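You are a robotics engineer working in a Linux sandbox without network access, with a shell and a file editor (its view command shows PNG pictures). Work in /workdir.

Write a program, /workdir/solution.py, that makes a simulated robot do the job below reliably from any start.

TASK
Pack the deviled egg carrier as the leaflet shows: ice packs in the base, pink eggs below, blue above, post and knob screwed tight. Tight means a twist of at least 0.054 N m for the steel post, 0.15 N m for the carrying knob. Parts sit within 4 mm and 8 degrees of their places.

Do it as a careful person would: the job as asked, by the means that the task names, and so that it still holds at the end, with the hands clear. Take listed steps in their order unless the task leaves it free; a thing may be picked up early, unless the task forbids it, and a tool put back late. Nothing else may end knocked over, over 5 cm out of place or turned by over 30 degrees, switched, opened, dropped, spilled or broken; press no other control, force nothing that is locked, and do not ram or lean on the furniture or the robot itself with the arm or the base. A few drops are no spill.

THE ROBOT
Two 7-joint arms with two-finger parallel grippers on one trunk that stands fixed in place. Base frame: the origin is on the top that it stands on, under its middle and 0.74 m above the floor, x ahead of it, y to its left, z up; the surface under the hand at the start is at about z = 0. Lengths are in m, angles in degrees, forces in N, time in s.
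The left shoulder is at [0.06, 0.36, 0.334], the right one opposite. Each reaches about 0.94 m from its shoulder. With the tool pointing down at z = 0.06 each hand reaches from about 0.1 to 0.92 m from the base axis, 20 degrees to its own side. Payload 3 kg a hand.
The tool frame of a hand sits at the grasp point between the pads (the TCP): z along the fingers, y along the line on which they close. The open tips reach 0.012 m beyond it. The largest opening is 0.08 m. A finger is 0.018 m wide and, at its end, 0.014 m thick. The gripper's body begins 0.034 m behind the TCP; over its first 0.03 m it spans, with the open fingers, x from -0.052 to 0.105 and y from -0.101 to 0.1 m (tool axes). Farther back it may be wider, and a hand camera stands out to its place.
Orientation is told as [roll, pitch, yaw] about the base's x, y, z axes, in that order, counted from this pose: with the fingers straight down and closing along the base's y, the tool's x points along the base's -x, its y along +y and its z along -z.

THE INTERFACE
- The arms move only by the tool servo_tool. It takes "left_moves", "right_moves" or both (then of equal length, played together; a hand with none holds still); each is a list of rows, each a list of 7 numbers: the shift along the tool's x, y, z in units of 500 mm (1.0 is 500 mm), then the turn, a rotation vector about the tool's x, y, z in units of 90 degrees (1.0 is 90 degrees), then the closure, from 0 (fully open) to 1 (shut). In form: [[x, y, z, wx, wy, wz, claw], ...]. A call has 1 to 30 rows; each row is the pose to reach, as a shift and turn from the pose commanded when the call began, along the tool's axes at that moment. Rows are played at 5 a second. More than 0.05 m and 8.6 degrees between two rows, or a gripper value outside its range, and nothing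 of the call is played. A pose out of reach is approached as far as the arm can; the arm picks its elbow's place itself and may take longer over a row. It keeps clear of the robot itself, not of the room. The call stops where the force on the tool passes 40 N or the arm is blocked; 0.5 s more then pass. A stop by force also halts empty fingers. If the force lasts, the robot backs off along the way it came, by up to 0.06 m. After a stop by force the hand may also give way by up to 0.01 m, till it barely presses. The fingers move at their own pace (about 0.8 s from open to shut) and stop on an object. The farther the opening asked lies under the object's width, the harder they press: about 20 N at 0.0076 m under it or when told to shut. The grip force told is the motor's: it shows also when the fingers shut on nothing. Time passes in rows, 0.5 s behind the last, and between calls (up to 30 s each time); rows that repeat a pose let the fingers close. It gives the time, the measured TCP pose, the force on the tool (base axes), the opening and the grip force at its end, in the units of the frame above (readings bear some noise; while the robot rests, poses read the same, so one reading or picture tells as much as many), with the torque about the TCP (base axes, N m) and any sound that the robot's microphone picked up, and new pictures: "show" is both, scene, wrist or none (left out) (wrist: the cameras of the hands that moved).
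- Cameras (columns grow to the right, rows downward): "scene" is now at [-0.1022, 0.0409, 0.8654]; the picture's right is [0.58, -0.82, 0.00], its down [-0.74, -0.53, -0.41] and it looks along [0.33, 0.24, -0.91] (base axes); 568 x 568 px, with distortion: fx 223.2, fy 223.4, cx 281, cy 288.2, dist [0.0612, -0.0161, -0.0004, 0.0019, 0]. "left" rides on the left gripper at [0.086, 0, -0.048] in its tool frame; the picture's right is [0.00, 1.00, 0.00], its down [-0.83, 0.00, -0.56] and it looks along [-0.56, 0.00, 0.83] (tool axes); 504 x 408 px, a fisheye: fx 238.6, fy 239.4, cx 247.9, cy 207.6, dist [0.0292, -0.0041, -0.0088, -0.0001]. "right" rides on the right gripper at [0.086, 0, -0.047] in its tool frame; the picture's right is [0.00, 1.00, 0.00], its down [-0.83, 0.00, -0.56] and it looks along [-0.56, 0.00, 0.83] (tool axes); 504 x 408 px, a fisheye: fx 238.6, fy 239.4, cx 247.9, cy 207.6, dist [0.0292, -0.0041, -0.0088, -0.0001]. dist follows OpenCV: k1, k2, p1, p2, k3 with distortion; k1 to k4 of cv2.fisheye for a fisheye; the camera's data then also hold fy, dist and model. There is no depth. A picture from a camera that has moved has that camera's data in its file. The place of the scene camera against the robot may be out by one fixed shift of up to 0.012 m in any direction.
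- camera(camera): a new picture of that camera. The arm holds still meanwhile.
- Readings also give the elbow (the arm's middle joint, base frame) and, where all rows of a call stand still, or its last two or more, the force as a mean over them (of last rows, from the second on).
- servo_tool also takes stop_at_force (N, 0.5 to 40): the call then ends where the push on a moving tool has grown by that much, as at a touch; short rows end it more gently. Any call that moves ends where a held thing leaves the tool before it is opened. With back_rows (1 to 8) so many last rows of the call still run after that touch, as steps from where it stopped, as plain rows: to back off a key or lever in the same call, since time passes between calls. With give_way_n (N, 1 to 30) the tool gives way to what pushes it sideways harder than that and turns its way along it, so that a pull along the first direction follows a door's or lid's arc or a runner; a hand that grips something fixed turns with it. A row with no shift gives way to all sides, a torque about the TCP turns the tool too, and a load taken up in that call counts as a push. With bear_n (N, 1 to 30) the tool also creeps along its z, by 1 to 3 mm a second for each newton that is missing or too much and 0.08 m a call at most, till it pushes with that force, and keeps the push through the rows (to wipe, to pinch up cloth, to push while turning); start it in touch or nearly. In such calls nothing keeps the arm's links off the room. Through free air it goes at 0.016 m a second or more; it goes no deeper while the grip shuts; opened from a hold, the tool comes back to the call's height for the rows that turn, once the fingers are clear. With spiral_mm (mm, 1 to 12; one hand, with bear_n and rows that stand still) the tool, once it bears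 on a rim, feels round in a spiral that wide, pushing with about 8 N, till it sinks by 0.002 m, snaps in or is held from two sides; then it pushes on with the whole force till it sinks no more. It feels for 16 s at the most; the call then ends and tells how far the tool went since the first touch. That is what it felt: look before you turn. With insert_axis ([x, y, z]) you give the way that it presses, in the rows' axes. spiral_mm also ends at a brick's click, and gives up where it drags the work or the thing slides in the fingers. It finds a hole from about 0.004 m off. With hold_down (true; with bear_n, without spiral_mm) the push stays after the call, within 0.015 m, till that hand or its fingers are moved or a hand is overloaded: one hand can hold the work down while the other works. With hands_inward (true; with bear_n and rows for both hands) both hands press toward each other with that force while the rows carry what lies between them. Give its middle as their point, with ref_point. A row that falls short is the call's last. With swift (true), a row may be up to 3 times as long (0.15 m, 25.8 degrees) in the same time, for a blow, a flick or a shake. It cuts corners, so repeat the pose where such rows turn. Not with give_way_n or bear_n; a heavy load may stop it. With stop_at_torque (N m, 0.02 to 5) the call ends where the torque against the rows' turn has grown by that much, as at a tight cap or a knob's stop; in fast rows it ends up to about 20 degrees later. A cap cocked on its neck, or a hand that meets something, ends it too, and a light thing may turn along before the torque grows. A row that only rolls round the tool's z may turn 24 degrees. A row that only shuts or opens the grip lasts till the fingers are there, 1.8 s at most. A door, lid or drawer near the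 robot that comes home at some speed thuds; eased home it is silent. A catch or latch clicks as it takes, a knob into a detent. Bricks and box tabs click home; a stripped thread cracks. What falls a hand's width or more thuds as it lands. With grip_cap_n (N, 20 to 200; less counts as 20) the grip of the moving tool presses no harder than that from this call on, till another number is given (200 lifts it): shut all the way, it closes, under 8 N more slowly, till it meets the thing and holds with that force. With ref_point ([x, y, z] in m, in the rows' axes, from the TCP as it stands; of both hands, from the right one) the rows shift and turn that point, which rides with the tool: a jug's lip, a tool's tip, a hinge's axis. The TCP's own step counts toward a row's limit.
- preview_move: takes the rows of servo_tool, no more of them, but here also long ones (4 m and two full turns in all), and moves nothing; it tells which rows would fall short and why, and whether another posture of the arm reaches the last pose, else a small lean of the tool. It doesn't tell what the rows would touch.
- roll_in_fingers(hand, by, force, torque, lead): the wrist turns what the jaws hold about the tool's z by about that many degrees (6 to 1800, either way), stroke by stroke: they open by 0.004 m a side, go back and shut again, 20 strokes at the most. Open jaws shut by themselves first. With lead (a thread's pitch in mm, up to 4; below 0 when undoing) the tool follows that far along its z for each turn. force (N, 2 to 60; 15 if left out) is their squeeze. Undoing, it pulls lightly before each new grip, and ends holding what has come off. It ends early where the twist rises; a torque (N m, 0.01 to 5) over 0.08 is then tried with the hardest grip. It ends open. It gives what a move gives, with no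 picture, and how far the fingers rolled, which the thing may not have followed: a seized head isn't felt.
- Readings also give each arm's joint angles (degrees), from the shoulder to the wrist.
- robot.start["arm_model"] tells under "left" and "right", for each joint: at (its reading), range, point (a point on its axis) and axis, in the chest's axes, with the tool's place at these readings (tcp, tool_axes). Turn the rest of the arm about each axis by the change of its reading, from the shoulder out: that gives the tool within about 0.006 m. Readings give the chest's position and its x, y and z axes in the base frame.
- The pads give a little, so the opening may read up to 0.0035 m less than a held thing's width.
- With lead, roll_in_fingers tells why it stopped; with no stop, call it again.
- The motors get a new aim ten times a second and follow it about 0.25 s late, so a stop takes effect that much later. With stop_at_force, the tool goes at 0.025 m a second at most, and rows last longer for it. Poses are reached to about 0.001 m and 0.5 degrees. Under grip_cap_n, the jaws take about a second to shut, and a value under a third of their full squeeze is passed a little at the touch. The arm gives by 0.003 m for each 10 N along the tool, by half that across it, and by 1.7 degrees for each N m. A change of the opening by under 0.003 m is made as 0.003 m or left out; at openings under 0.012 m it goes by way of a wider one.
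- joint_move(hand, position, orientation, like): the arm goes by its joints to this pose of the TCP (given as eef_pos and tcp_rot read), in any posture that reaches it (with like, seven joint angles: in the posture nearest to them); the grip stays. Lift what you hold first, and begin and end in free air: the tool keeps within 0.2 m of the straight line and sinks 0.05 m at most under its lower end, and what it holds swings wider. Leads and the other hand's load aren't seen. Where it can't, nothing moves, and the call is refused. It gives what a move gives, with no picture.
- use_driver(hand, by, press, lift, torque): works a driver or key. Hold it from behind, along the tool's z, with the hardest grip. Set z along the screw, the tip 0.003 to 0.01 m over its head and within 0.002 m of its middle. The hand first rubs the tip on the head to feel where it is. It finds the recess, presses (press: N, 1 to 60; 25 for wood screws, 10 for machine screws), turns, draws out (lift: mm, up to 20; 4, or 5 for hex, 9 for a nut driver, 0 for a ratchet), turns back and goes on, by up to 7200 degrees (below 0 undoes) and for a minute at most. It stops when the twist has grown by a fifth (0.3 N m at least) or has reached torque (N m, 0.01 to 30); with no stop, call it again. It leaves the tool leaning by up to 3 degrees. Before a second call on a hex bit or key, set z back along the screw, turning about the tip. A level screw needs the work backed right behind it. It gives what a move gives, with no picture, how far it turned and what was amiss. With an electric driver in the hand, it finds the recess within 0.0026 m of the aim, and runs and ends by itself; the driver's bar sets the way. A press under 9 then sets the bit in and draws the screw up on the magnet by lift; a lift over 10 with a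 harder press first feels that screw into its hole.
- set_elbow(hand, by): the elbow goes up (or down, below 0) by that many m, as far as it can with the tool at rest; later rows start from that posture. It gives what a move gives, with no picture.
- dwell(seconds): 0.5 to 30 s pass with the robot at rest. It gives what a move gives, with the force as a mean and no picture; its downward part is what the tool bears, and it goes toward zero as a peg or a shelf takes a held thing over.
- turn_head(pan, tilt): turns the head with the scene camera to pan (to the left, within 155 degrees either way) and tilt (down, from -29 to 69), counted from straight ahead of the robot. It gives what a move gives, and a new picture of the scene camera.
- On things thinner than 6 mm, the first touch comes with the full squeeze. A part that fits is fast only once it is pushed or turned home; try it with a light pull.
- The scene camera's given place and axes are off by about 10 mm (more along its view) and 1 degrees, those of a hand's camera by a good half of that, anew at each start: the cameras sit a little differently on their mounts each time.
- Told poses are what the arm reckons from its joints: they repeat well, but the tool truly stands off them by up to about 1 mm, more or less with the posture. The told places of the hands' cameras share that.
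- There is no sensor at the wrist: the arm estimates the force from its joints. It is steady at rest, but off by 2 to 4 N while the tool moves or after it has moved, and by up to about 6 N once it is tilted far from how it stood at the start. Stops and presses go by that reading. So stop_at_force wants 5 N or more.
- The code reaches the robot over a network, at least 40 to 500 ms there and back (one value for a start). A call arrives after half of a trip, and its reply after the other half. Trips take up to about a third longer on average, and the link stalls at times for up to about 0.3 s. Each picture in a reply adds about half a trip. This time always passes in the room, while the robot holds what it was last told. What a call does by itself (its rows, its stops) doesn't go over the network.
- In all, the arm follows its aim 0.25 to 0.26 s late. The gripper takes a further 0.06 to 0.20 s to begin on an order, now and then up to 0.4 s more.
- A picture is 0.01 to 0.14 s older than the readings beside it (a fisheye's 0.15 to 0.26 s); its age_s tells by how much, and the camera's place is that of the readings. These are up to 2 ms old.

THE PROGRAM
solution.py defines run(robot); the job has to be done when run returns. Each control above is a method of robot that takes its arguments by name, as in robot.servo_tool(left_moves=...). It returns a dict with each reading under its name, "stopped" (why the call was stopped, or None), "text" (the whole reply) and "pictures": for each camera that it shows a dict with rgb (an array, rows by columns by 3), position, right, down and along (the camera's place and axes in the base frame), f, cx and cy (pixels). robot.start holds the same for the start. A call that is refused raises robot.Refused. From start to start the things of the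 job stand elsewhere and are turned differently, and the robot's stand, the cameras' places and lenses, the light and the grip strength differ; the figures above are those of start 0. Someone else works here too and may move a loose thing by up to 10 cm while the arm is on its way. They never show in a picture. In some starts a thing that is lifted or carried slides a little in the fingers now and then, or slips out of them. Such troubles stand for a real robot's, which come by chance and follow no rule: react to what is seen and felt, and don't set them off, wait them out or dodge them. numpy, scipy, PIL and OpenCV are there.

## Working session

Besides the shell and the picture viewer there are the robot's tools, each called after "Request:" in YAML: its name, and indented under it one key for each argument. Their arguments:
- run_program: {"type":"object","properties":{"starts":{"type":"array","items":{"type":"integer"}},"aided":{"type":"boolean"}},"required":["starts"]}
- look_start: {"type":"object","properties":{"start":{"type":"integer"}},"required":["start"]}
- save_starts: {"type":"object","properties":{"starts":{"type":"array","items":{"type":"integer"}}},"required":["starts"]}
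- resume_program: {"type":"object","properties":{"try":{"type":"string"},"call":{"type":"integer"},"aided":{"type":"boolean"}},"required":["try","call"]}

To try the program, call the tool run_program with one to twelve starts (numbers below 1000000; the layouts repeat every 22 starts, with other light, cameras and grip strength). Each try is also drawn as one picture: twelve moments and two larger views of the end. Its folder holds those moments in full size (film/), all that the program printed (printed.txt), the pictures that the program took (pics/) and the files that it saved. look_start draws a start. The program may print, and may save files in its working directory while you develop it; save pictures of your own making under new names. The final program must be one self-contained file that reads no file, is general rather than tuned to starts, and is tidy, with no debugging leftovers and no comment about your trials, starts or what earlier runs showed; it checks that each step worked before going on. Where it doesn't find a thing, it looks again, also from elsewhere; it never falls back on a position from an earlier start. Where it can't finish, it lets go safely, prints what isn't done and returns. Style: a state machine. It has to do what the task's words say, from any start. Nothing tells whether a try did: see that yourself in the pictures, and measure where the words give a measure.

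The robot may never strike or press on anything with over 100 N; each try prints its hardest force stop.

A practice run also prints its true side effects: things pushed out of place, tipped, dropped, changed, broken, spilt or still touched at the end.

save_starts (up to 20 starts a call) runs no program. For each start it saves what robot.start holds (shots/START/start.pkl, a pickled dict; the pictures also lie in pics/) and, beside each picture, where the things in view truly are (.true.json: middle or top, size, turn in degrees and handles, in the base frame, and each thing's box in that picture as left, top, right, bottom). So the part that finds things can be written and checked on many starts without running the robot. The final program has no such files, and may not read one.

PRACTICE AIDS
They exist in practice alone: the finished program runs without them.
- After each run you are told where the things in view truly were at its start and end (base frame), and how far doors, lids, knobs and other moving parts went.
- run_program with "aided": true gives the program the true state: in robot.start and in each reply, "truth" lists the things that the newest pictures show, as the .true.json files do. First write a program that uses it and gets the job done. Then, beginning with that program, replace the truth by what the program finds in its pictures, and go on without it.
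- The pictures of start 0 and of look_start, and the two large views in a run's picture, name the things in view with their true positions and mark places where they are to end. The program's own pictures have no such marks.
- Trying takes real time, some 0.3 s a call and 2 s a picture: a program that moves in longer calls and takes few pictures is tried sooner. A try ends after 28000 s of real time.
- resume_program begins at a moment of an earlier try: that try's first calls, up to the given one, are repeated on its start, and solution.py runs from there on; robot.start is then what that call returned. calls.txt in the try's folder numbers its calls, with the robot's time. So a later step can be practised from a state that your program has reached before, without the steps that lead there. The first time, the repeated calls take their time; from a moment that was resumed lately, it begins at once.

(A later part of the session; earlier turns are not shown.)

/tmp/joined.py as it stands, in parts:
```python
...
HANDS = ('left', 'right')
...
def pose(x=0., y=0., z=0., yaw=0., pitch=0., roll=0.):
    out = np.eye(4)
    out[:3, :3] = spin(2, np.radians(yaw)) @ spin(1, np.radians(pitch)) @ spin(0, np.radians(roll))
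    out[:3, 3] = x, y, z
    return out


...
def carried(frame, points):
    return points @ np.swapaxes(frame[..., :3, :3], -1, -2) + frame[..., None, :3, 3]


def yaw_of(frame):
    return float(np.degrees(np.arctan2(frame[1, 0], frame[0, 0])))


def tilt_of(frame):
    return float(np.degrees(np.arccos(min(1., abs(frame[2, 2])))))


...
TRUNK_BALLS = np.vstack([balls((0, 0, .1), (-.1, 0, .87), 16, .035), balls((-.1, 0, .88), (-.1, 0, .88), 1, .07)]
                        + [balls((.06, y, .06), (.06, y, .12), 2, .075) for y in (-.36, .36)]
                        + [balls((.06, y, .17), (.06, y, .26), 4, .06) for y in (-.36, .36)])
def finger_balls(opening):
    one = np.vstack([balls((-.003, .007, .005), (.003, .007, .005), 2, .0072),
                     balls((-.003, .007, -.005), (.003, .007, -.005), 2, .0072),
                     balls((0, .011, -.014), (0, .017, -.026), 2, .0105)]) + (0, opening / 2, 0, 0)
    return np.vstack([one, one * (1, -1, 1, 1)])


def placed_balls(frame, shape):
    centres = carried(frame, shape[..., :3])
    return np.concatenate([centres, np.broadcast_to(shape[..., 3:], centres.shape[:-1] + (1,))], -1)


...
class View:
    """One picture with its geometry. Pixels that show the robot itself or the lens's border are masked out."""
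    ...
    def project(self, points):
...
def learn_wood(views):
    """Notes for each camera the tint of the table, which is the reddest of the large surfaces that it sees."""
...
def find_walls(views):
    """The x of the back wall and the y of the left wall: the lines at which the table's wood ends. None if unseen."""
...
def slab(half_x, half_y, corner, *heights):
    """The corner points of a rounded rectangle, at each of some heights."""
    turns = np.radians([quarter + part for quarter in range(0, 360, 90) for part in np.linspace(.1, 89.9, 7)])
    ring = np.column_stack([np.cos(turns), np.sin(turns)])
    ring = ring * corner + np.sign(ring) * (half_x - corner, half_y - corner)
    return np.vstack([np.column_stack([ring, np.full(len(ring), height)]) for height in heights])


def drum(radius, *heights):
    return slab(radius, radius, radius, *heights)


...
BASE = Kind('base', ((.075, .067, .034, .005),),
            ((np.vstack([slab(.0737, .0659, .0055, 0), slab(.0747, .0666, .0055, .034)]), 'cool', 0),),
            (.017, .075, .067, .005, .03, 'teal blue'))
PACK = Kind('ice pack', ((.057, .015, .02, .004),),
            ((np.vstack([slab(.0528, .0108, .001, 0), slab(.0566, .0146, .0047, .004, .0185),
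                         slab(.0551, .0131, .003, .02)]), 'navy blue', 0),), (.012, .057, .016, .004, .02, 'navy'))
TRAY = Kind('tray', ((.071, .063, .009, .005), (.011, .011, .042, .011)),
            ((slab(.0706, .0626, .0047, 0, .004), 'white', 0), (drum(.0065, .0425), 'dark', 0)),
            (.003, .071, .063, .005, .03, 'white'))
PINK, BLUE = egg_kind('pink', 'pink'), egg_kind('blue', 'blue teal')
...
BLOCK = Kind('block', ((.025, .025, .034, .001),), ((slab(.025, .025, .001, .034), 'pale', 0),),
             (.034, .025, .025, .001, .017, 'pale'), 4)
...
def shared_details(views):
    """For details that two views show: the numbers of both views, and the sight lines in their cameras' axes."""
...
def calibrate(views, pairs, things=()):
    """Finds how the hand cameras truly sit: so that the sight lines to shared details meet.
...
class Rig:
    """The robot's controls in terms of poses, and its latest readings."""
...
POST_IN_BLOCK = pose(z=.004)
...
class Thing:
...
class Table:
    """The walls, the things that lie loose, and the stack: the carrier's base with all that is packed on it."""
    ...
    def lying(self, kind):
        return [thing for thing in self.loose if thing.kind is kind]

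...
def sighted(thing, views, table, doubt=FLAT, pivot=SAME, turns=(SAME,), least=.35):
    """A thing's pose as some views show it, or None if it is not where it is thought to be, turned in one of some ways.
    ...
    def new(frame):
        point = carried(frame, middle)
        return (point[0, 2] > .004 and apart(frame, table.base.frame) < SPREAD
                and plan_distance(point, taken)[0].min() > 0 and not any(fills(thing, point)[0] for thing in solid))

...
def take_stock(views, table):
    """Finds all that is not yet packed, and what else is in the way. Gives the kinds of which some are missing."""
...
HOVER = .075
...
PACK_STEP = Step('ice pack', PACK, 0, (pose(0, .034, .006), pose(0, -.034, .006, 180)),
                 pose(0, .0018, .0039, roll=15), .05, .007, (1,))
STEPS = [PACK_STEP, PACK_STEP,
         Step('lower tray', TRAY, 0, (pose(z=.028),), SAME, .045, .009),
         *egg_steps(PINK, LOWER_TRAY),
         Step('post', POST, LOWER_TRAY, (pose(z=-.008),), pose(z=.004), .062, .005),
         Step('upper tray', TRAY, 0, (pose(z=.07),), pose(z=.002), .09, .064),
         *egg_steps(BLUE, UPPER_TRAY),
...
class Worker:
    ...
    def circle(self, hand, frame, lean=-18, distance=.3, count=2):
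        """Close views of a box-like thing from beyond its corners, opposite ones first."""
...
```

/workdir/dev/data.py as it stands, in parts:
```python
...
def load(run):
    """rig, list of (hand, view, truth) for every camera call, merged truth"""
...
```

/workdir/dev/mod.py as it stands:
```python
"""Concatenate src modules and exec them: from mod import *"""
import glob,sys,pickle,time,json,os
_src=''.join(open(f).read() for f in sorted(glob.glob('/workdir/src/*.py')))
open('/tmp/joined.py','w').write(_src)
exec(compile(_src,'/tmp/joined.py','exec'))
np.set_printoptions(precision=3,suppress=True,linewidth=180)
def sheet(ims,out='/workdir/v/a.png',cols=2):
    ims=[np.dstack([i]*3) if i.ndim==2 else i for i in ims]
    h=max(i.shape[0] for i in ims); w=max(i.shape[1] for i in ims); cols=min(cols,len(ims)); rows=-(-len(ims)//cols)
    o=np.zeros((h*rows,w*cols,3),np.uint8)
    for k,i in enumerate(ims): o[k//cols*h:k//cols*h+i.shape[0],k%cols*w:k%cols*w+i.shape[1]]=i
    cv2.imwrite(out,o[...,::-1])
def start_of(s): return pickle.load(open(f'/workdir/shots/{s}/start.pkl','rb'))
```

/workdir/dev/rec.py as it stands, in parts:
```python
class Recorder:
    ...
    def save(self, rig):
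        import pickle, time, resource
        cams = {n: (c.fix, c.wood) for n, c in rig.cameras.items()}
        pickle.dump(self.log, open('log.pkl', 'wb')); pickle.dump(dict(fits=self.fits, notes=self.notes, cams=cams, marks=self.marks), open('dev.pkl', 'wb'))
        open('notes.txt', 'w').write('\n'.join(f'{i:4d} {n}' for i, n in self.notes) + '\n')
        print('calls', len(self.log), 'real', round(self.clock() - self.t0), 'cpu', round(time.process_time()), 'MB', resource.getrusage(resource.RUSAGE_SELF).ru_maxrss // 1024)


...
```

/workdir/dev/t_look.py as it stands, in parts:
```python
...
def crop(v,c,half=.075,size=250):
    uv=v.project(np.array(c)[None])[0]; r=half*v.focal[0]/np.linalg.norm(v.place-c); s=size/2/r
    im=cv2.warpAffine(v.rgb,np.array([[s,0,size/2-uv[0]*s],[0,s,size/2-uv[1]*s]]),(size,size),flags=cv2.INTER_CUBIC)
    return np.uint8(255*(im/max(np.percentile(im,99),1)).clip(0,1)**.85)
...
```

Request:
run_program:
  starts: [1271,1283,1341,1260,1287,1313]

```text
start 1271: the program ran to its end; ended at 1121 s after 553 calls; force stops 0; side effects: none; picture: runs/063_start1271/film.png
truly, at the start (base frame, m): carrier base middle [0.25, 0.096, 0.017], turned -89.0 degrees; ice pack middle [0.356, 0.095, 0.01], turned -96.0 degrees; ice pack middle [0.427, 0.087, 0.01], turned -90.0 degrees; egg tray middle [0.217, -0.075, 0.021], turned -88.0 degrees; pink deviled egg middle [0.297, 0.223, 0.026], turned 26.0 degrees; pink deviled egg middle [0.396, 0.214, 0.026], turned -42.0 degrees; pink deviled egg middle [0.059, 0.216, 0.016], turned -176.0 degrees; pink deviled egg middle [0.348, 0.428, 0.016], turned -1.0 degrees; egg tray middle [0.38, -0.072, 0.021], turned -93.0 degrees; blue deviled egg middle [0.121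, 0.051, 0.016], turned -3.0 degrees; blue deviled egg middle [0.399, 0.361, 0.018], turned 7.0 degrees; blue deviled egg middle [0.118, 0.13, 0.016], turned -68.0 degrees; blue deviled egg middle [0.488, 0.335, 0.016], turned -93.0 degrees; clear cover middle [0.391, -0.3, 0.054], turned -145.0 degrees; steel post middle [0.236, -0.246, 0.066], turned -59.0 degrees; carrying knob middle [0.102, -0.136, 0.017], turned -135.0 degrees
truly, at the end (base frame, m): carrier base middle [0.251, 0.09, 0.017], turned -91.0 degrees; egg tray middle [0.25, 0.09, 0.049], turned -91.0 degrees; pink deviled egg middle [0.286, 0.05, 0.046], turned -92.0 degrees; pink deviled egg middle [0.214, 0.052, 0.046], turned -93.0 degrees; egg tray middle [0.25, 0.09, 0.091], turned -92.0 degrees; blue deviled egg middle [0.215, 0.13, 0.088], turned 88.0 degrees; blue deviled egg middle [0.286, 0.05, 0.088], turned 88.0 degrees; blue deviled egg middle [0.213, 0.052, 0.088], turned -92.0 degrees; blue deviled egg middle [0.288, 0.128, 0.088], turned -92.0 degrees; clear cover middle [0.251, 0.091, 0.077], turned -91.0 degrees; carrying knob middle [0.251, 0.09, 0.147], turned 96.0 degrees
  123 s  ice pack is in place
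  144 s  ice pack is set down elsewhere
  169 s  ice pack is in place
  194 s  blue egg is set down elsewhere
  224 s  blue egg is set down elsewhere
  293 s  lower tray is in place
  324 s  pink egg is in place
  349 s  pink egg is in place
  380 s  pink egg is in place
  409 s  pink egg is set down elsewhere
  432 s  pink egg is in place
  459 s  post is in place
  578 s  post is tight
  612 s  upper tray is in place
  644 s  blue egg is in place
  674 s  blue egg is in place
  683 s  trouble in take: the fingers did not get down to the grip
  759 s  blue egg is in place
  790 s  blue egg is in place
  837 s  cover is in place
  866 s  knob is set down elsewhere
  899 s  knob is in place
 1104 s  knob is tight
 1121 s  the carrier is packed

start 1283: the program ran to its end; ended at 1126 s after 564 calls; force stops 0; side effects: none; picture: runs/063_start1283/film.png
truly, at the start (base frame, m): carrier base middle [0.297, 0.145, 0.017], turned -90.0 degrees; ice pack middle [0.136, 0.121, 0.01], turned 32.0 degrees; ice pack middle [0.475, 0.148, 0.01], turned -88.0 degrees; egg tray middle [0.27, -0.036, 0.021], turned -86.0 degrees; pink deviled egg middle [0.411, 0.097, 0.016], turned 150.0 degrees; pink deviled egg middle [0.418, 0.242, 0.019], turned 6.0 degrees; pink deviled egg middle [0.311, 0.497, 0.016], turned -133.0 degrees; pink deviled egg middle [0.423, 0.519, 0.016], turned -119.0 degrees; egg tray middle [0.434, -0.041, 0.021], turned -83.0 degrees; blue deviled egg middle [0.153, 0.248, 0.016], turned 28.0 degrees; blue deviled egg middle [0.293, 0.307, 0.026], turned -98.0 degrees; blue deviled egg middle [0.414, 0.383, 0.026], turned 115.0 degrees; blue deviled egg middle [0.235, 0.401, 0.026], turned -61.0 degrees; clear cover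 middle [0.403, -0.255, 0.054], turned -176.0 degrees; steel post middle [0.263, -0.17, 0.066], turned -89.0 degrees; carrying knob middle [0.154, -0.162, 0.017], turned 121.0 degrees
truly, at the end (base frame, m): carrier base middle [0.297, 0.143, 0.017], turned -91.0 degrees; egg tray middle [0.296, 0.144, 0.049], turned -91.0 degrees; pink deviled egg middle [0.26, 0.183, 0.047], turned 88.0 degrees; pink deviled egg middle [0.332, 0.182, 0.047], turned 91.0 degrees; pink deviled egg middle [0.332, 0.104, 0.047], turned 89.0 degrees; pink deviled egg middle [0.259, 0.106, 0.047], turned 84.0 degrees; egg tray middle [0.434, -0.041, 0.021], turned -83.0 degrees; blue deviled egg middle [0.145, -0.014, 0.016], turned 136.0 degrees; blue deviled egg middle [0.293, 0.307, 0.026], turned -98.0 degrees; blue deviled egg middle [0.414, 0.383, 0.026], turned 115.0 degrees; blue deviled egg middle [0.235, 0.401, 0.026], turned -61.0 degrees; clear cover middle [0.403, -0.255, 0.054], turned -176.0 degrees; steel post middle [0.289, 0.122, 0.068], turned -50.0 degrees; carrying knob middle [0.154, -0.162, 0.017], turned 121.0 degrees
  144 s  ice pack is in place
  174 s  ice pack is set down elsewhere
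  187 s  trouble in take: the ice pack has slipped out of the fingers
  283 s  ice pack is in place
  321 s  pink egg is set down elsewhere
  358 s  blue egg is set down elsewhere
  449 s  lower tray is in place
  482 s  pink egg is in place
  520 s  pink egg is in place
  558 s  pink egg is in place
  599 s  pink egg is in place
  649 s  post is in place
  659 s  trouble in screw: the post does not stand on its thread
  729 s  trouble in take: the fingers did not close on the post
  801 s  trouble in take: the fingers did not close on the post
  876 s  trouble in take: the fingers did not close on the post
  956 s  trouble in take: the fingers did not close on the post
 1035 s  trouble in take: the fingers did not close on the post
 1117 s  trouble in take: the fingers did not close on the post
 1117 s  not done: post, upper tray, blue egg, blue egg, blue egg, blue egg, cover, knob

start 1341: the program ran to its end; ended at 1270 s after 583 calls; force stops 0; side effects: none; picture: runs/063_start1341/film.png
truly, at the start (base frame, m): carrier base middle [0.257, 0.092, 0.017], turned -86.0 degrees; ice pack middle [0.368, 0.108, 0.01], turned -91.0 degrees; ice pack middle [0.433, 0.101, 0.01], turned -92.0 degrees; egg tray middle [0.186, -0.079, 0.021], turned -85.0 degrees; pink deviled egg middle [0.3, 0.307, 0.026], turned 57.0 degrees; pink deviled egg middle [0.271, 0.229, 0.026], turned -100.0 degrees; pink deviled egg middle [0.337, 0.227, 0.026], turned -88.0 degrees; pink deviled egg middle [0.513, 0.327, 0.016], turned -98.0 degrees; egg tray middle [0.372, -0.091, 0.021], turned -85.0 degrees; blue deviled egg middle [0.098, 0.159, 0.016], turned 35.0 degrees; blue deviled egg middle [0.414, 0.408, 0.016], turned -20.0 degrees; blue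 deviled egg middle [0.403, 0.226, 0.026], turned -95.0 degrees; clear cover middle [0.345, -0.307, 0.054], turned -80.0 degrees; steel post middle [0.144, -0.213, 0.066], turned -86.0 degrees; carrying knob middle [0.488, -0.201, 0.017], turned -166.0 degrees; leaflet middle [0.571, 0.052, 0.133], turned -92.0 degrees
truly, at the end (base frame, m): carrier base middle [0.262, 0.087, 0.017], turned -91.0 degrees; egg tray middle [0.262, 0.087, 0.049], turned -90.0 degrees; pink deviled egg middle [0.297, 0.048, 0.046], turned 89.0 degrees; pink deviled egg middle [0.226, 0.048, 0.046], turned 90.0 degrees; egg tray middle [0.262, 0.086, 0.091], turned -91.0 degrees; blue deviled egg middle [0.224, 0.048, 0.088], turned -93.0 degrees; blue deviled egg middle [0.297, 0.047, 0.088], turned -90.0 degrees; blue deviled egg middle [0.298, 0.125, 0.088], turned -90.0 degrees; blue deviled egg middle [0.226, 0.126, 0.088], turned -91.0 degrees; clear cover middle [0.261, 0.087, 0.077], turned -91.0 degrees; steel post middle [0.262, 0.087, 0.082], turned -91.0 degrees; carrying knob middle [0.262, 0.087, 0.147], turned 95.0 degrees
  138 s  ice pack is in place
  156 s  trouble in take: the fingers did not close on the ice pack
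  241 s  ice pack is in place
  272 s  blue egg is set down elsewhere
  357 s  trouble in check: the lower tray does not sit right
  419 s  trouble in check: the lower tray does not sit right
  516 s  lower tray is in place
  545 s  pink egg is in place
  570 s  pink egg is in place
  609 s  pink egg is in place
  650 s  pink egg is in place
  674 s  post is in place
  794 s  post is tight
  834 s  upper tray is in place
  871 s  blue egg is in place
  903 s  blue egg is in place
  941 s  blue egg is in place
  968 s  blue egg is in place
 1020 s  cover is in place
 1053 s  knob is in place
 1253 s  knob is tight
 1270 s  the carrier is packed

start 1260: the program ran to its end; ended at 1120 s after 498 calls; force stops 0; side effects: none; picture: runs/063_start1260/film.png
truly, at the start (base frame, m): carrier base middle [0.307, 0.55, 0.017], turned -90.0 degrees; ice pack middle [0.418, 0.572, 0.01], turned -82.0 degrees; ice pack middle [0.489, 0.556, 0.01], turned -85.0 degrees; egg tray middle [0.234, 0.347, 0.021], turned -94.0 degrees; pink deviled egg middle [0.454, 0.9, 0.016], turned 151.0 degrees; pink deviled egg middle [0.124, 0.523, 0.016], turned -177.0 degrees; pink deviled egg middle [0.323, 0.78, 0.026], turned 135.0 degrees; pink deviled egg middle [0.294, 0.895, 0.016], turned -172.0 degrees; egg tray middle [0.41, 0.344, 0.021], turned -76.0 degrees; blue deviled egg middle [0.338, 0.675, 0.026], turned -66.0 degrees; blue deviled egg middle [0.116, 0.661, 0.016], turned -8.0 degrees; blue deviled egg middle [0.535, 0.806, 0.016], turned -121.0 degrees; blue deviled egg middle [0.413, 0.777, 0.026], turned -142.0 degrees; clear cover middle [0.509, 0.131, 0.054], turned 82.0 degrees; steel post middle [0.244, 0.151, 0.066], turned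 -94.0 degrees; carrying knob middle [0.35, 0.178, 0.017], turned 150.0 degrees
truly, at the end (base frame, m): carrier base middle [0.38, 0.539, 0.017], turned -96.0 degrees; egg tray middle [0.38, 0.538, 0.091], turned -96.0 degrees; pink deviled egg middle [0.34, 0.503, 0.046], turned 85.0 degrees; pink deviled egg middle [0.413, 0.496, 0.046], turned 85.0 degrees; pink deviled egg middle [0.42, 0.574, 0.046], turned 85.0 degrees; egg tray middle [0.38, 0.539, 0.049], turned -96.0 degrees; blue deviled egg middle [0.42, 0.573, 0.088], turned -95.0 degrees; blue deviled egg middle [0.412, 0.496, 0.088], turned -96.0 degrees; blue deviled egg middle [0.341, 0.503, 0.088], turned -97.0 degrees; blue deviled egg middle [0.349, 0.582, 0.088], turned -98.0 degrees; clear cover middle [0.38, 0.538, 0.077], turned 84.0 degrees; carrying knob middle [0.38, 0.539, 0.147], turned 111.0 degrees
  139 s  ice pack is in place
  156 s  trouble in take: the fingers did not close on the ice pack
  251 s  ice pack is in place
  276 s  base is set down elsewhere
  346 s  lower tray is in place
  377 s  pink egg is in place
  405 s  pink egg is in place
  435 s  pink egg is in place
  473 s  pink egg is in place
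  501 s  post is in place
  620 s  post is tight
  654 s  tray is set down elsewhere
  703 s  upper tray is in place
  731 s  blue egg is in place
  761 s  blue egg is in place
  791 s  blue egg is in place
  820 s  blue egg is in place
  876 s  cover is in place
  905 s  knob is in place
 1103 s  knob is tight
 1120 s  the carrier is packed

start 1287: the program ran to its end; ended at 1192 s after 480 calls; force stops 0; side effects: none; picture: runs/063_start1287/film.png
truly, at the start (base frame, m): carrier base middle [0.301, 0.431, 0.017], turned -88.0 degrees; ice pack middle [0.416, 0.456, 0.01], turned -80.0 degrees; ice pack middle [0.481, 0.433, 0.01], turned -81.0 degrees; egg tray middle [0.271, 0.251, 0.021], turned -94.0 degrees; pink deviled egg middle [0.453, 0.576, 0.026], turned 100.0 degrees; pink deviled egg middle [0.15, 0.641, 0.016], turned 143.0 degrees; pink deviled egg middle [0.307, 0.738, 0.016], turned 91.0 degrees; pink deviled egg middle [0.428, 0.66, 0.026], turned -167.0 degrees; egg tray middle [0.434, 0.231, 0.021], turned -87.0 degrees; blue deviled egg middle [0.339, 0.661, 0.026], turned 59.0 degrees; blue deviled egg middle [0.057, 0.603, 0.016], turned -101.0 degrees; blue deviled egg middle [0.172, 0.513, 0.016], turned 21.0 degrees; blue deviled egg middle [0.412, 0.777, 0.016], turned 167.0 degrees; clear cover middle [0.479, 0.033, 0.054], turned 93.0 degrees; steel post middle [0.312, 0.03, 0.066], turned -55.0 degrees; carrying knob middle [0.122, 0.185, 0.017], turned -152.0 degrees
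truly, at the end (base frame, m): carrier base middle [0.422, 0.431, 0.017], turned -92.0 degrees; egg tray middle [0.422, 0.431, 0.091], turned -91.0 degrees; pink deviled egg middle [0.386, 0.393, 0.046], turned 91.0 degrees; pink deviled egg middle [0.458, 0.392, 0.046], turned 90.0 degrees; pink deviled egg middle [0.459, 0.47, 0.046], turned 88.0 degrees; egg tray middle [0.422, 0.431, 0.049], turned -91.0 degrees; blue deviled egg middle [0.386, 0.471, 0.088], turned 89.0 degrees; blue deviled egg middle [0.385, 0.393, 0.088], turned 87.0 degrees; blue deviled egg middle [0.458, 0.391, 0.088], turned -92.0 degrees; blue deviled egg middle [0.459, 0.469, 0.088], turned 89.0 degrees; clear cover middle [0.422, 0.431, 0.077], turned 89.0 degrees; carrying knob middle [0.422, 0.431, 0.147], turned -101.0 degrees
  149 s  ice pack is in place
  181 s  ice pack is set down elsewhere
  238 s  ice pack is in place
  270 s  base is set down elsewhere
  347 s  lower tray is in place
  387 s  pink egg is in place
  420 s  pink egg is in place
  452 s  pink egg is in place
  484 s  pink egg is in place
  517 s  post is in place
  645 s  post is tight
  700 s  upper tray is in place
  737 s  blue egg is in place
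  771 s  blue egg is in place
  806 s  blue egg is in place
  840 s  blue egg is in place
  896 s  cover is in place
  933 s  knob is set down elsewhere
  974 s  knob is in place
 1170 s  knob is tight
 1191 s  the carrier is packed

start 1313: the program ran to its end; ended at 1159 s after 561 calls; force stops 0; side effects: none; picture: runs/063_start1313/film.png
truly, at the start (base frame, m): carrier base middle [0.286, 0.542, 0.017], turned -92.0 degrees; ice pack middle [0.413, 0.533, 0.01], turned -102.0 degrees; ice pack middle [0.478, 0.564, 0.01], turned -90.0 degrees; egg tray middle [0.256, 0.36, 0.021], turned -78.0 degrees; pink deviled egg middle [0.125, 0.537, 0.016], turned 5.0 degrees; pink deviled egg middle [0.172, 0.776, 0.016], turned -28.0 degrees; pink deviled egg middle [0.38, 0.745, 0.026], turned -145.0 degrees; pink deviled egg middle [0.455, 0.885, 0.016], turned -144.0 degrees; egg tray middle [0.441, 0.358, 0.021], turned -88.0 degrees; blue deviled egg middle [0.169, 0.621, 0.016], turned 88.0 degrees; blue deviled egg middle [0.304, 0.899, 0.016], turned 89.0 degrees; blue deviled egg middle [0.238, 0.666, 0.026], turned 3.0 degrees; blue deviled egg middle [0.455, 0.682, 0.026], turned -93.0 degrees; clear cover middle [0.426, 0.159, 0.054], turned 1.0 degrees; steel post middle [0.286, 0.127, 0.066], turned -58.0 degrees; carrying knob middle [0.205, 0.189, 0.017], turned -160.0 degrees
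truly, at the end (base frame, m): carrier base middle [0.37, 0.55, 0.017], turned -91.0 degrees; egg tray middle [0.37, 0.55, 0.091], turned -91.0 degrees; pink deviled egg middle [0.405, 0.511, 0.046], turned -90.0 degrees; pink deviled egg middle [0.333, 0.512, 0.046], turned -91.0 degrees; pink deviled egg middle [0.405, 0.589, 0.046], turned -92.0 degrees; egg tray middle [0.369, 0.55, 0.049], turned -90.0 degrees; blue deviled egg middle [0.406, 0.51, 0.088], turned -91.0 degrees; blue deviled egg middle [0.334, 0.589, 0.088], turned 89.0 degrees; blue deviled egg middle [0.406, 0.588, 0.088], turned -90.0 degrees; blue deviled egg middle [0.333, 0.511, 0.088], turned -90.0 degrees; clear cover middle [0.369, 0.55, 0.077], turned 89.0 degrees; carrying knob middle [0.37, 0.55, 0.147], turned -139.0 degrees
  125 s  ice pack is in place
  154 s  ice pack is set down elsewhere
  166 s  trouble in put: the left arm was stopped on its way: stopped (left hand): the held thing left the tool; the commanded pose is now the measured one
  166 s  trouble in recover: the ice pack has slipped out of the fingers
  238 s  ice pack is slid along
  265 s  ice pack is in place
  286 s  base is set down elsewhere
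  369 s  lower tray is in place
  396 s  pink egg is in place
  429 s  trouble in check: the pink egg does not sit right
  456 s  pink egg is in place
  481 s  pink egg is in place
  506 s  pink egg is in place
  534 s  post is in place
  651 s  post is tight
  692 s  tray is set down elsewhere
  739 s  upper tray is in place
  766 s  blue egg is in place
  792 s  blue egg is in place
  819 s  blue egg is in place
  848 s  blue egg is in place
  884 s  cover is in place
  913 s  knob is set down elsewhere
  948 s  knob is in place
 1144 s  knob is tight
 1159 s  the carrier is packed
```

```bash
cd /workdir; awk '$2>598 && $2<735' runs/063_start1283/calls.txt | tr '\n' ';'; echo; ls runs/063_start1283/pics | grep png | tr '\n' ' '
```

```text
305 599.0 s joint_move;306 599.5 s camera;307 604.0 s joint_move;308 606.1 s servo_tool;309 608.9 s joint_move;310 609.3 s camera;311 610.9 s joint_move;312 613.6 s servo_tool;313 615.1 s servo_tool;314 617.3 s servo_tool;315 620.0 s joint_move;316 620.5 s camera;317 622.1 s servo_tool;318 623.8 s servo_tool;319 626.5 s servo_tool;320 627.9 s servo_tool;321 629.4 s servo_tool;322 631.0 s servo_tool;323 632.5 s servo_tool;324 633.8 s servo_tool;325 635.3 s servo_tool;326 636.8 s servo_tool;327 638.2 s servo_tool;328 639.8 s servo_tool;329 641.3 s servo_tool;330 642.8 s servo_tool;331 644.8 s servo_tool;332 646.3 s servo_tool;333 647.9 s servo_tool;334 649.2 s joint_move;335 651.2 s servo_tool;336 653.1 s joint_move;337 653.5 s camera;338 655.1 s joint_move;339 657.9 s servo_tool;340 659.4 s servo_tool;341 661.9 s joint_move;342 664.3 s joint_move;343 667.0 s joint_move;344 667.4 s camera;345 670.8 s joint_move;346 671.3 s camera;347 674.7 s joint_move;348 675.2 s camera;349 679.2 s joint_move;350 680.6 s joint_move;351 681.1 s camera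;352 684.6 s joint_move;353 685.0 s camera;354 688.3 s joint_move;355 688.8 s camera;356 692.0 s joint_move;357 694.6 s joint_move;358 695.0 s camera;359 697.4 s joint_move;360 697.9 s camera;361 701.0 s joint_move;362 701.4 s camera;363 704.8 s joint_move;364 705.2 s camera;365 708.9 s joint_move;366 709.4 s camera;367 712.1 s joint_move;368 712.5 s camera;369 719.6 s servo_tool;370 722.5 s joint_move;371 722.9 s camera;372 724.5 s joint_move;373 727.2 s servo_tool;374 728.6 s servo_tool;375 730.1 s servo_tool;376 732.7 s servo_tool;377 734.7 s joint_move;
000_left.png 000_right.png 000_scene.png 005_left.png 007_left.png 010_left.png 012_left.png 015_left.png 017_left.png 021_right.png 024_right.png 026_right.png 029_right.png 031_right.png 034_right.png 037_right.png 040_right.png 042_right.png 049_left.png 052_left.png 055_left.png 063_right.png 072_right.png 080_right.png 084_right.png 095_right.png 102_right.png 105_right.png 114_left.png 117_left.png 119_left.png 123_left.png 125_left.png 127_left.png 132_right.png 134_right.png 137_right.png 139_right.png 141_right.png 143_right.png 147_right.png 155_right.png 163_right.png 169_left.png 180_left.png 186_left.png 191_left.png 202_left.png 209_left.png 218_right.png 227_right.png 237_right.png 244_right.png 253_right.png 256_right.png 259_right.png 262_right.png 273_right.png 279_right.png 282_right.png 297_right.png 303_right.png 309_left.png 318_left.png 326_left.png 332_left.png 343_left.png 350_left.png 354_right.png 361_right.png 383_right.png 390_left.png 392_left.png 394_left.png 397_left.png 399_left.png 402_left.png 405_right.png 407_right.png 409_right.png 411_right.png 413_right.png 415_right.png 418_right.png 428_left.png 430_left.png 432_left.png 434_left.png 436_left.png 438_left.png 442_right.png 444_right.png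 446_right.png 448_right.png 450_right.png 452_right.png 455_right.png 465_left.png 467_left.png 469_left.png 472_left.png 474_left.png 476_left.png 480_right.png 482_right.png 484_right.png 487_right.png 489_right.png 491_right.png 494_right.png 503_left.png 505_left.png 507_left.png 511_left.png 513_left.png 515_left.png 518_right.png 520_right.png 522_right.png 524_right.png 526_right.png 528_right.png 534_left.png 543_left.png 545_left.png 547_left.png 549_left.png 551_left.png 553_left.png 556_right.png 559_right.png 561_right.png 563_right.png 565_right.png 567_right.png 572_left.png 581_left.png 584_left.png 586_left.png 589_left.png 591_left.png 593_left.png 597_right.png 599_right.png 601_right.png 603_right.png 605_right.png 607_right.png 613_left.png 
```

View /workdir/runs/063_start1283/film.png

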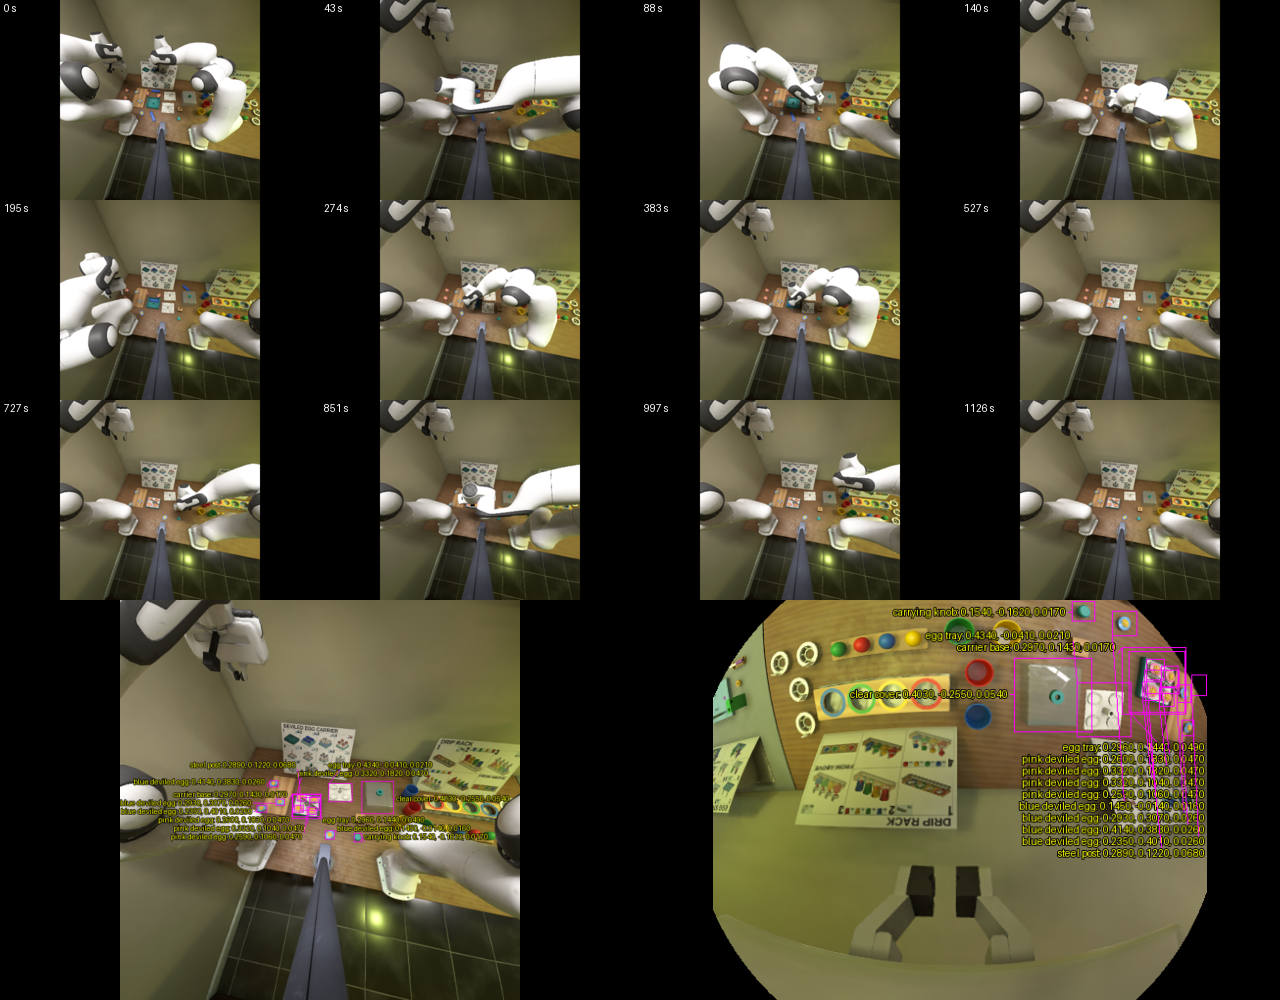

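```bash
cd /workdir; python3 - <<'E'
from PIL import Image
import json,numpy as np
n=['354','361','383']
o=Image.new('RGB',(1512+0,408+504))
for k,a in enumerate(n):
    im=Image.open(f'runs/063_start1283/pics/{a}_right.png').convert('RGB'); o.paste(im,(504*k,0)); o.paste(im.crop((168,190,336,358)).resize((504,504),Image.LANCZOS),(504*k,408))
    print(json.load(open(f'runs/063_start1283/pics/{a}_right.json')))
o.save('/tmp/a.png')
E
```

```text
{'position': [0.2274, -0.2065, 0.2438], 'right': [-0.7185, 0.6956, 0.001], 'down': [0.6582, 0.6794, 0.3241], 'along': [0.2247, 0.2336, -0.9461], 'f': 238.6, 'cx': 247.9, 'cy': 207.6, 'fy': 239.4, 'dist': [0.0292, -0.0041, -0.0088, -0.0001], 'model': 'fisheye', 'age_s': 0.191}
{'position': [0.279, 0.0761, 0.2527], 'right': [-0.965, 0.2624, -0.0009], 'down': [0.2477, 0.9119, 0.3275], 'along': [0.0867, 0.3158, -0.9448], 'f': 238.6, 'cx': 247.9, 'cy': 207.6, 'fy': 239.4, 'dist': [0.0292, -0.0041, -0.0088, -0.0001], 'model': 'fisheye', 'age_s': 0.18}
{'position': [0.3173, 0.0614, 0.2452], 'right': [-0.9679, -0.251, -0.0023], 'down': [-0.209, 0.8006, 0.5615], 'along': [-0.1391, 0.5441, -0.8275], 'f': 238.6, 'cx': 247.9, 'cy': 207.6, 'fy': 239.4, 'dist': [0.0292, -0.0041, -0.0088, -0.0001], 'model': 'fisheye', 'age_s': 0.176}
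```

View /tmp/a.png

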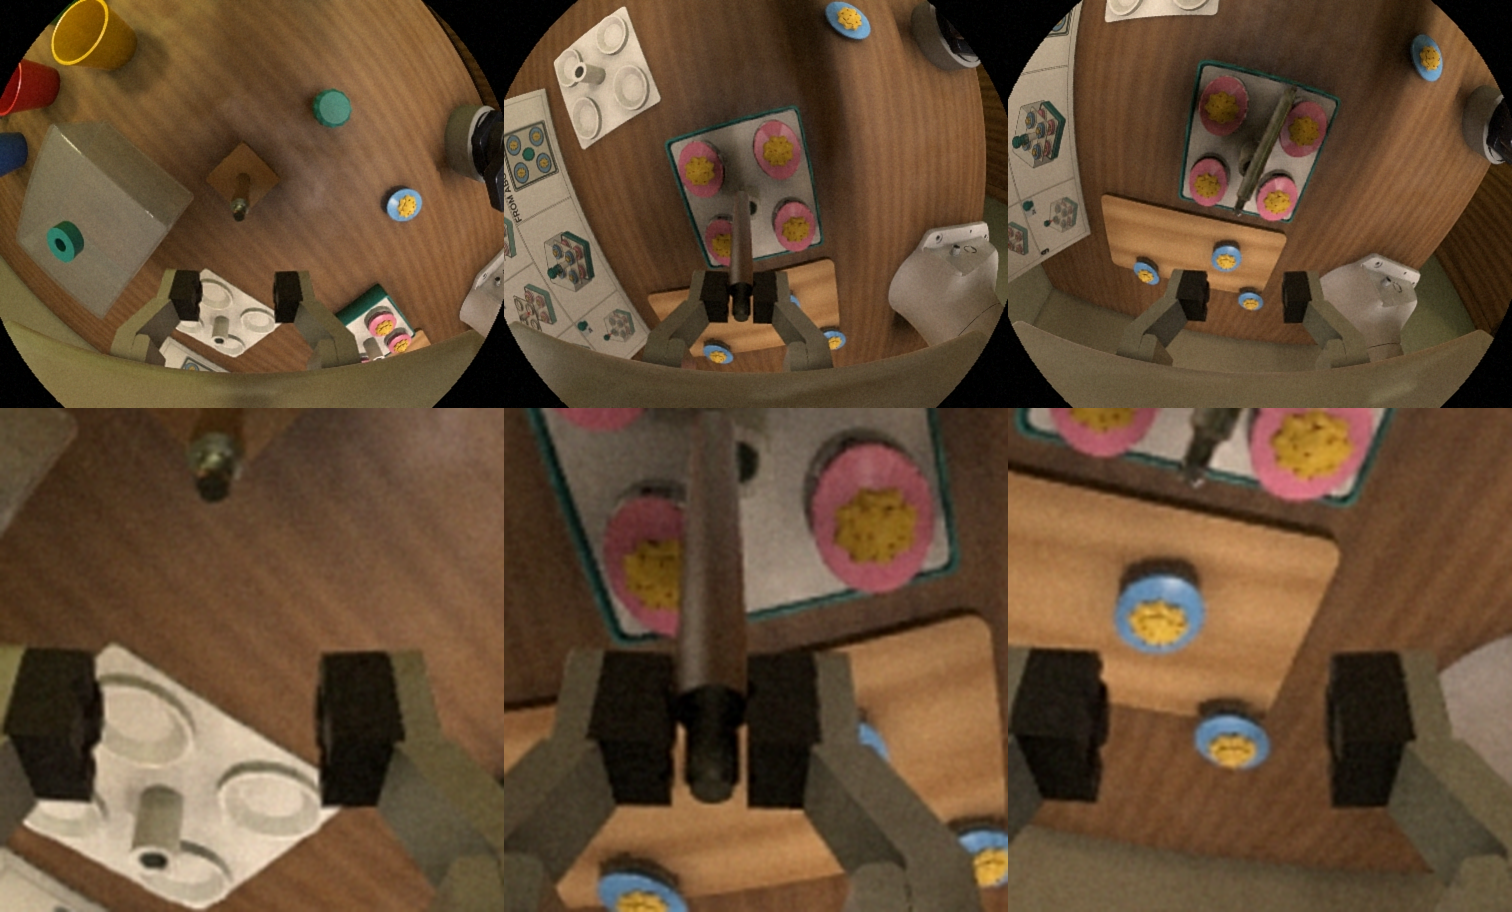

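```bash
cd /workdir; cat > dev/t_1283.py <<'E'
import sys,pickle,time,glob; sys.path.insert(0,'/workdir/dev')
from mod import *
from PIL import Image
class Rb: pass
D='runs/063_start1283/pics/'
def pic_of(p):
    pic=json.load(open(p[:-3]+'json')); pic['rgb']=np.array(Image.open(p).convert('RGB')); return pic
rb=Rb(); rb.start=start_of(1283); rig=Rig(rb)
def tool_of(p):
    pic=pic_of(p); h=p[:-4].split('_')[-1]; F=np.eye(4); F[:3]=np.array([pic[k] for k in ('right','down','along','position')]).T
    return F@np.linalg.inv(rig.mounts[h])
def view(p,op=.06):
    h=p[:-4].split('_')[-1]
    return View(pic_of(p),rig.cameras[h],np.vstack([TRUNK_BALLS,placed_balls(tool_of(p),finger_balls(op))-(0,0,0,.005)])+(0,0,0,.008))
P=sorted(glob.glob(D+'*.png')); num=lambda p:int(p.split('/')[-1][:3]); N={num(p):p for p in P}
if not os.path.exists('dev/c1283.pkl'):
    V0=[view(p) for p in P if 0<num(p)<=34]; calibrate(V0,shared_details(V0)); learn_wood(V0); W=find_walls(V0)
    tb=Table(W); take_stock(V0,tb); V0+=[view(p) for p in P if 34<num(p)<=55]; calibrate(V0,shared_details(V0),[tb.base,*tb.lying(TRAY)])
    pickle.dump(({h:(rig.cameras[h].fix,rig.cameras[h].wood) for h in HANDS},W,[(t.kind.name,t.frame) for t in tb.loose]),open('dev/c1283.pkl','wb'))
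C,W,L=pickle.load(open('dev/c1283.pkl','rb'))
for h in HANDS: rig.cameras[h].fix,rig.cameras[h].wood=C[h]
tb=Table(W); B=pose(.297,.143,0,-91); tb.stack=[Thing(BASE,B)]+[Thing(PACK,B@s) for s in PACK_STEP.seats]+[Thing(TRAY,B@pose(z=.028))]
for st in STEPS[3:7]: tb.stack.append(Thing(PINK,tb.stack[3].frame@st.seats[0]))
if __name__=='__main__':
    print(C); print([(k,f[:3,3]) for k,f in L if k in('block','post')])
    for n in (259,262,279,282,297,303,309,326,332,343,350,354,361,383):
        if n in N:
            T=tool_of(N[n]); v=view(N[n],.0113 if n==361 else .06); s=sighted(tb.stack[3],[v],tb)
            print(n,N[n][-9:],'tool',T[:3,3],round(tilt_of(T),1),'tray',None if s is None else (s[:3,3],round(yaw_of(s),1)))
    blk=Thing(BLOCK,pose(.263,-.17,0,1)); v=view(N[354],.033); s=sighted(blk,[v],tb); T=tool_of(N[354]); print('block',s[:3,3],yaw_of(s),'grip at',(T@pose(z=HOVER))[:3,3])
    ims=[]
    for n in (354,361):
        v=view(N[n],.0113); T=tool_of(N[n]); im=cv2.resize(v.rgb,None,fx=5,fy=5,interpolation=cv2.INTER_CUBIC)
        im=(255*(im/255.)**.7).astype(np.uint8)
        def dots(pts,c):
            for x,y in (v.project(pts)+.5)*5-.5: cv2.circle(im,(int(x),int(y)),1,c,-1)
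        if n==361:
            post=pose(*T[:3,3]-(0,0,.099)); dots(carried(post,drum(.0056,.008,.109)),(0,255,0)); dots(carried(post,drum(.004,0)),(255,0,0))
            dots(carried(tb.stack[3].frame,drum(.0065,.0425)),(0,255,255))
        else:
            post=s@POST_IN_BLOCK; dots(carried(post,drum(.0056,.03,.109)),(0,255,0)); dots(carried(s,slab(.025,.025,.001,.034)),(255,0,0))
        ims.append(im[130*5:310*5,180*5:310*5])
    sheet(ims)
E
```

```text
(no output)
```

Request:
save_starts:
  starts: [1283]

```text
shots/1283: start.pkl, pics/000_scene.true.json, pics/000_right.true.json, pics/000_left.true.json
```

```bash
cd /workdir; timeout 120 python3 dev/t_1283.py
```

```text
{'left': (array([-0.007, -0.004, -0.003, -0.007,  0.006,  0.007]), array([ 0.21 , -0.345,  4.474])), 'right': (array([ 0.006,  0.005, -0.006, -0.006, -0.006, -0.004]), array([ 0.371, -0.497,  4.204]))}
[('block', array([ 0.263, -0.17 , -0.   ])), ('post', array([ 0.263, -0.17 ,  0.004]))]
259 right.png tool [0.396 0.245 0.195] 18.2 tray (array([0.295, 0.142, 0.028]), -90.5)
262 right.png tool [0.411 0.098 0.095] 0.0 tray (array([0.294, 0.144, 0.028]), -90.8)
279 right.png tool [0.26  0.182 0.129] 0.0 tray (array([0.296, 0.144, 0.028]), -90.0)
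282 right.png tool [0.475 0.165 0.095] 0.0 tray (array([0.291, 0.143, 0.028]), -90.3)
297 right.png tool [0.332 0.183 0.098] 0.0 tray (array([0.297, 0.143, 0.028]), -90.1)
303 right.png tool [0.333 0.183 0.129] 0.7 tray (array([0.297, 0.144, 0.028]), -89.9)
309 _left.png tool [0.423 0.521 0.095] 0.0 tray None
326 _left.png tool [0.261 0.104 0.129] 0.0 tray (array([0.297, 0.144, 0.028]), -89.9)
332 _left.png tool [0.31  0.497 0.095] 0.0 tray None
343 _left.png tool [0.333 0.105 0.098] 0.0 tray (array([0.297, 0.144, 0.028]), -89.9)
350 _left.png tool [0.333 0.105 0.128] 0.0 tray (array([0.298, 0.144, 0.028]), -89.9)
354 right.png tool [ 0.276 -0.156  0.175] 15.2 tray (array([0.296, 0.148, 0.028]), -89.6)
361 right.png tool [0.298 0.144 0.185] 15.0 tray (array([0.296, 0.144, 0.028]), -90.5)
383 right.png tool [0.296 0.144 0.198] 0.0 tray (array([0.296, 0.144, 0.028]), -90.5)
block [ 0.263 -0.171  0.   ] 0.32066745053430057 grip at [ 0.262 -0.17   0.103]
```

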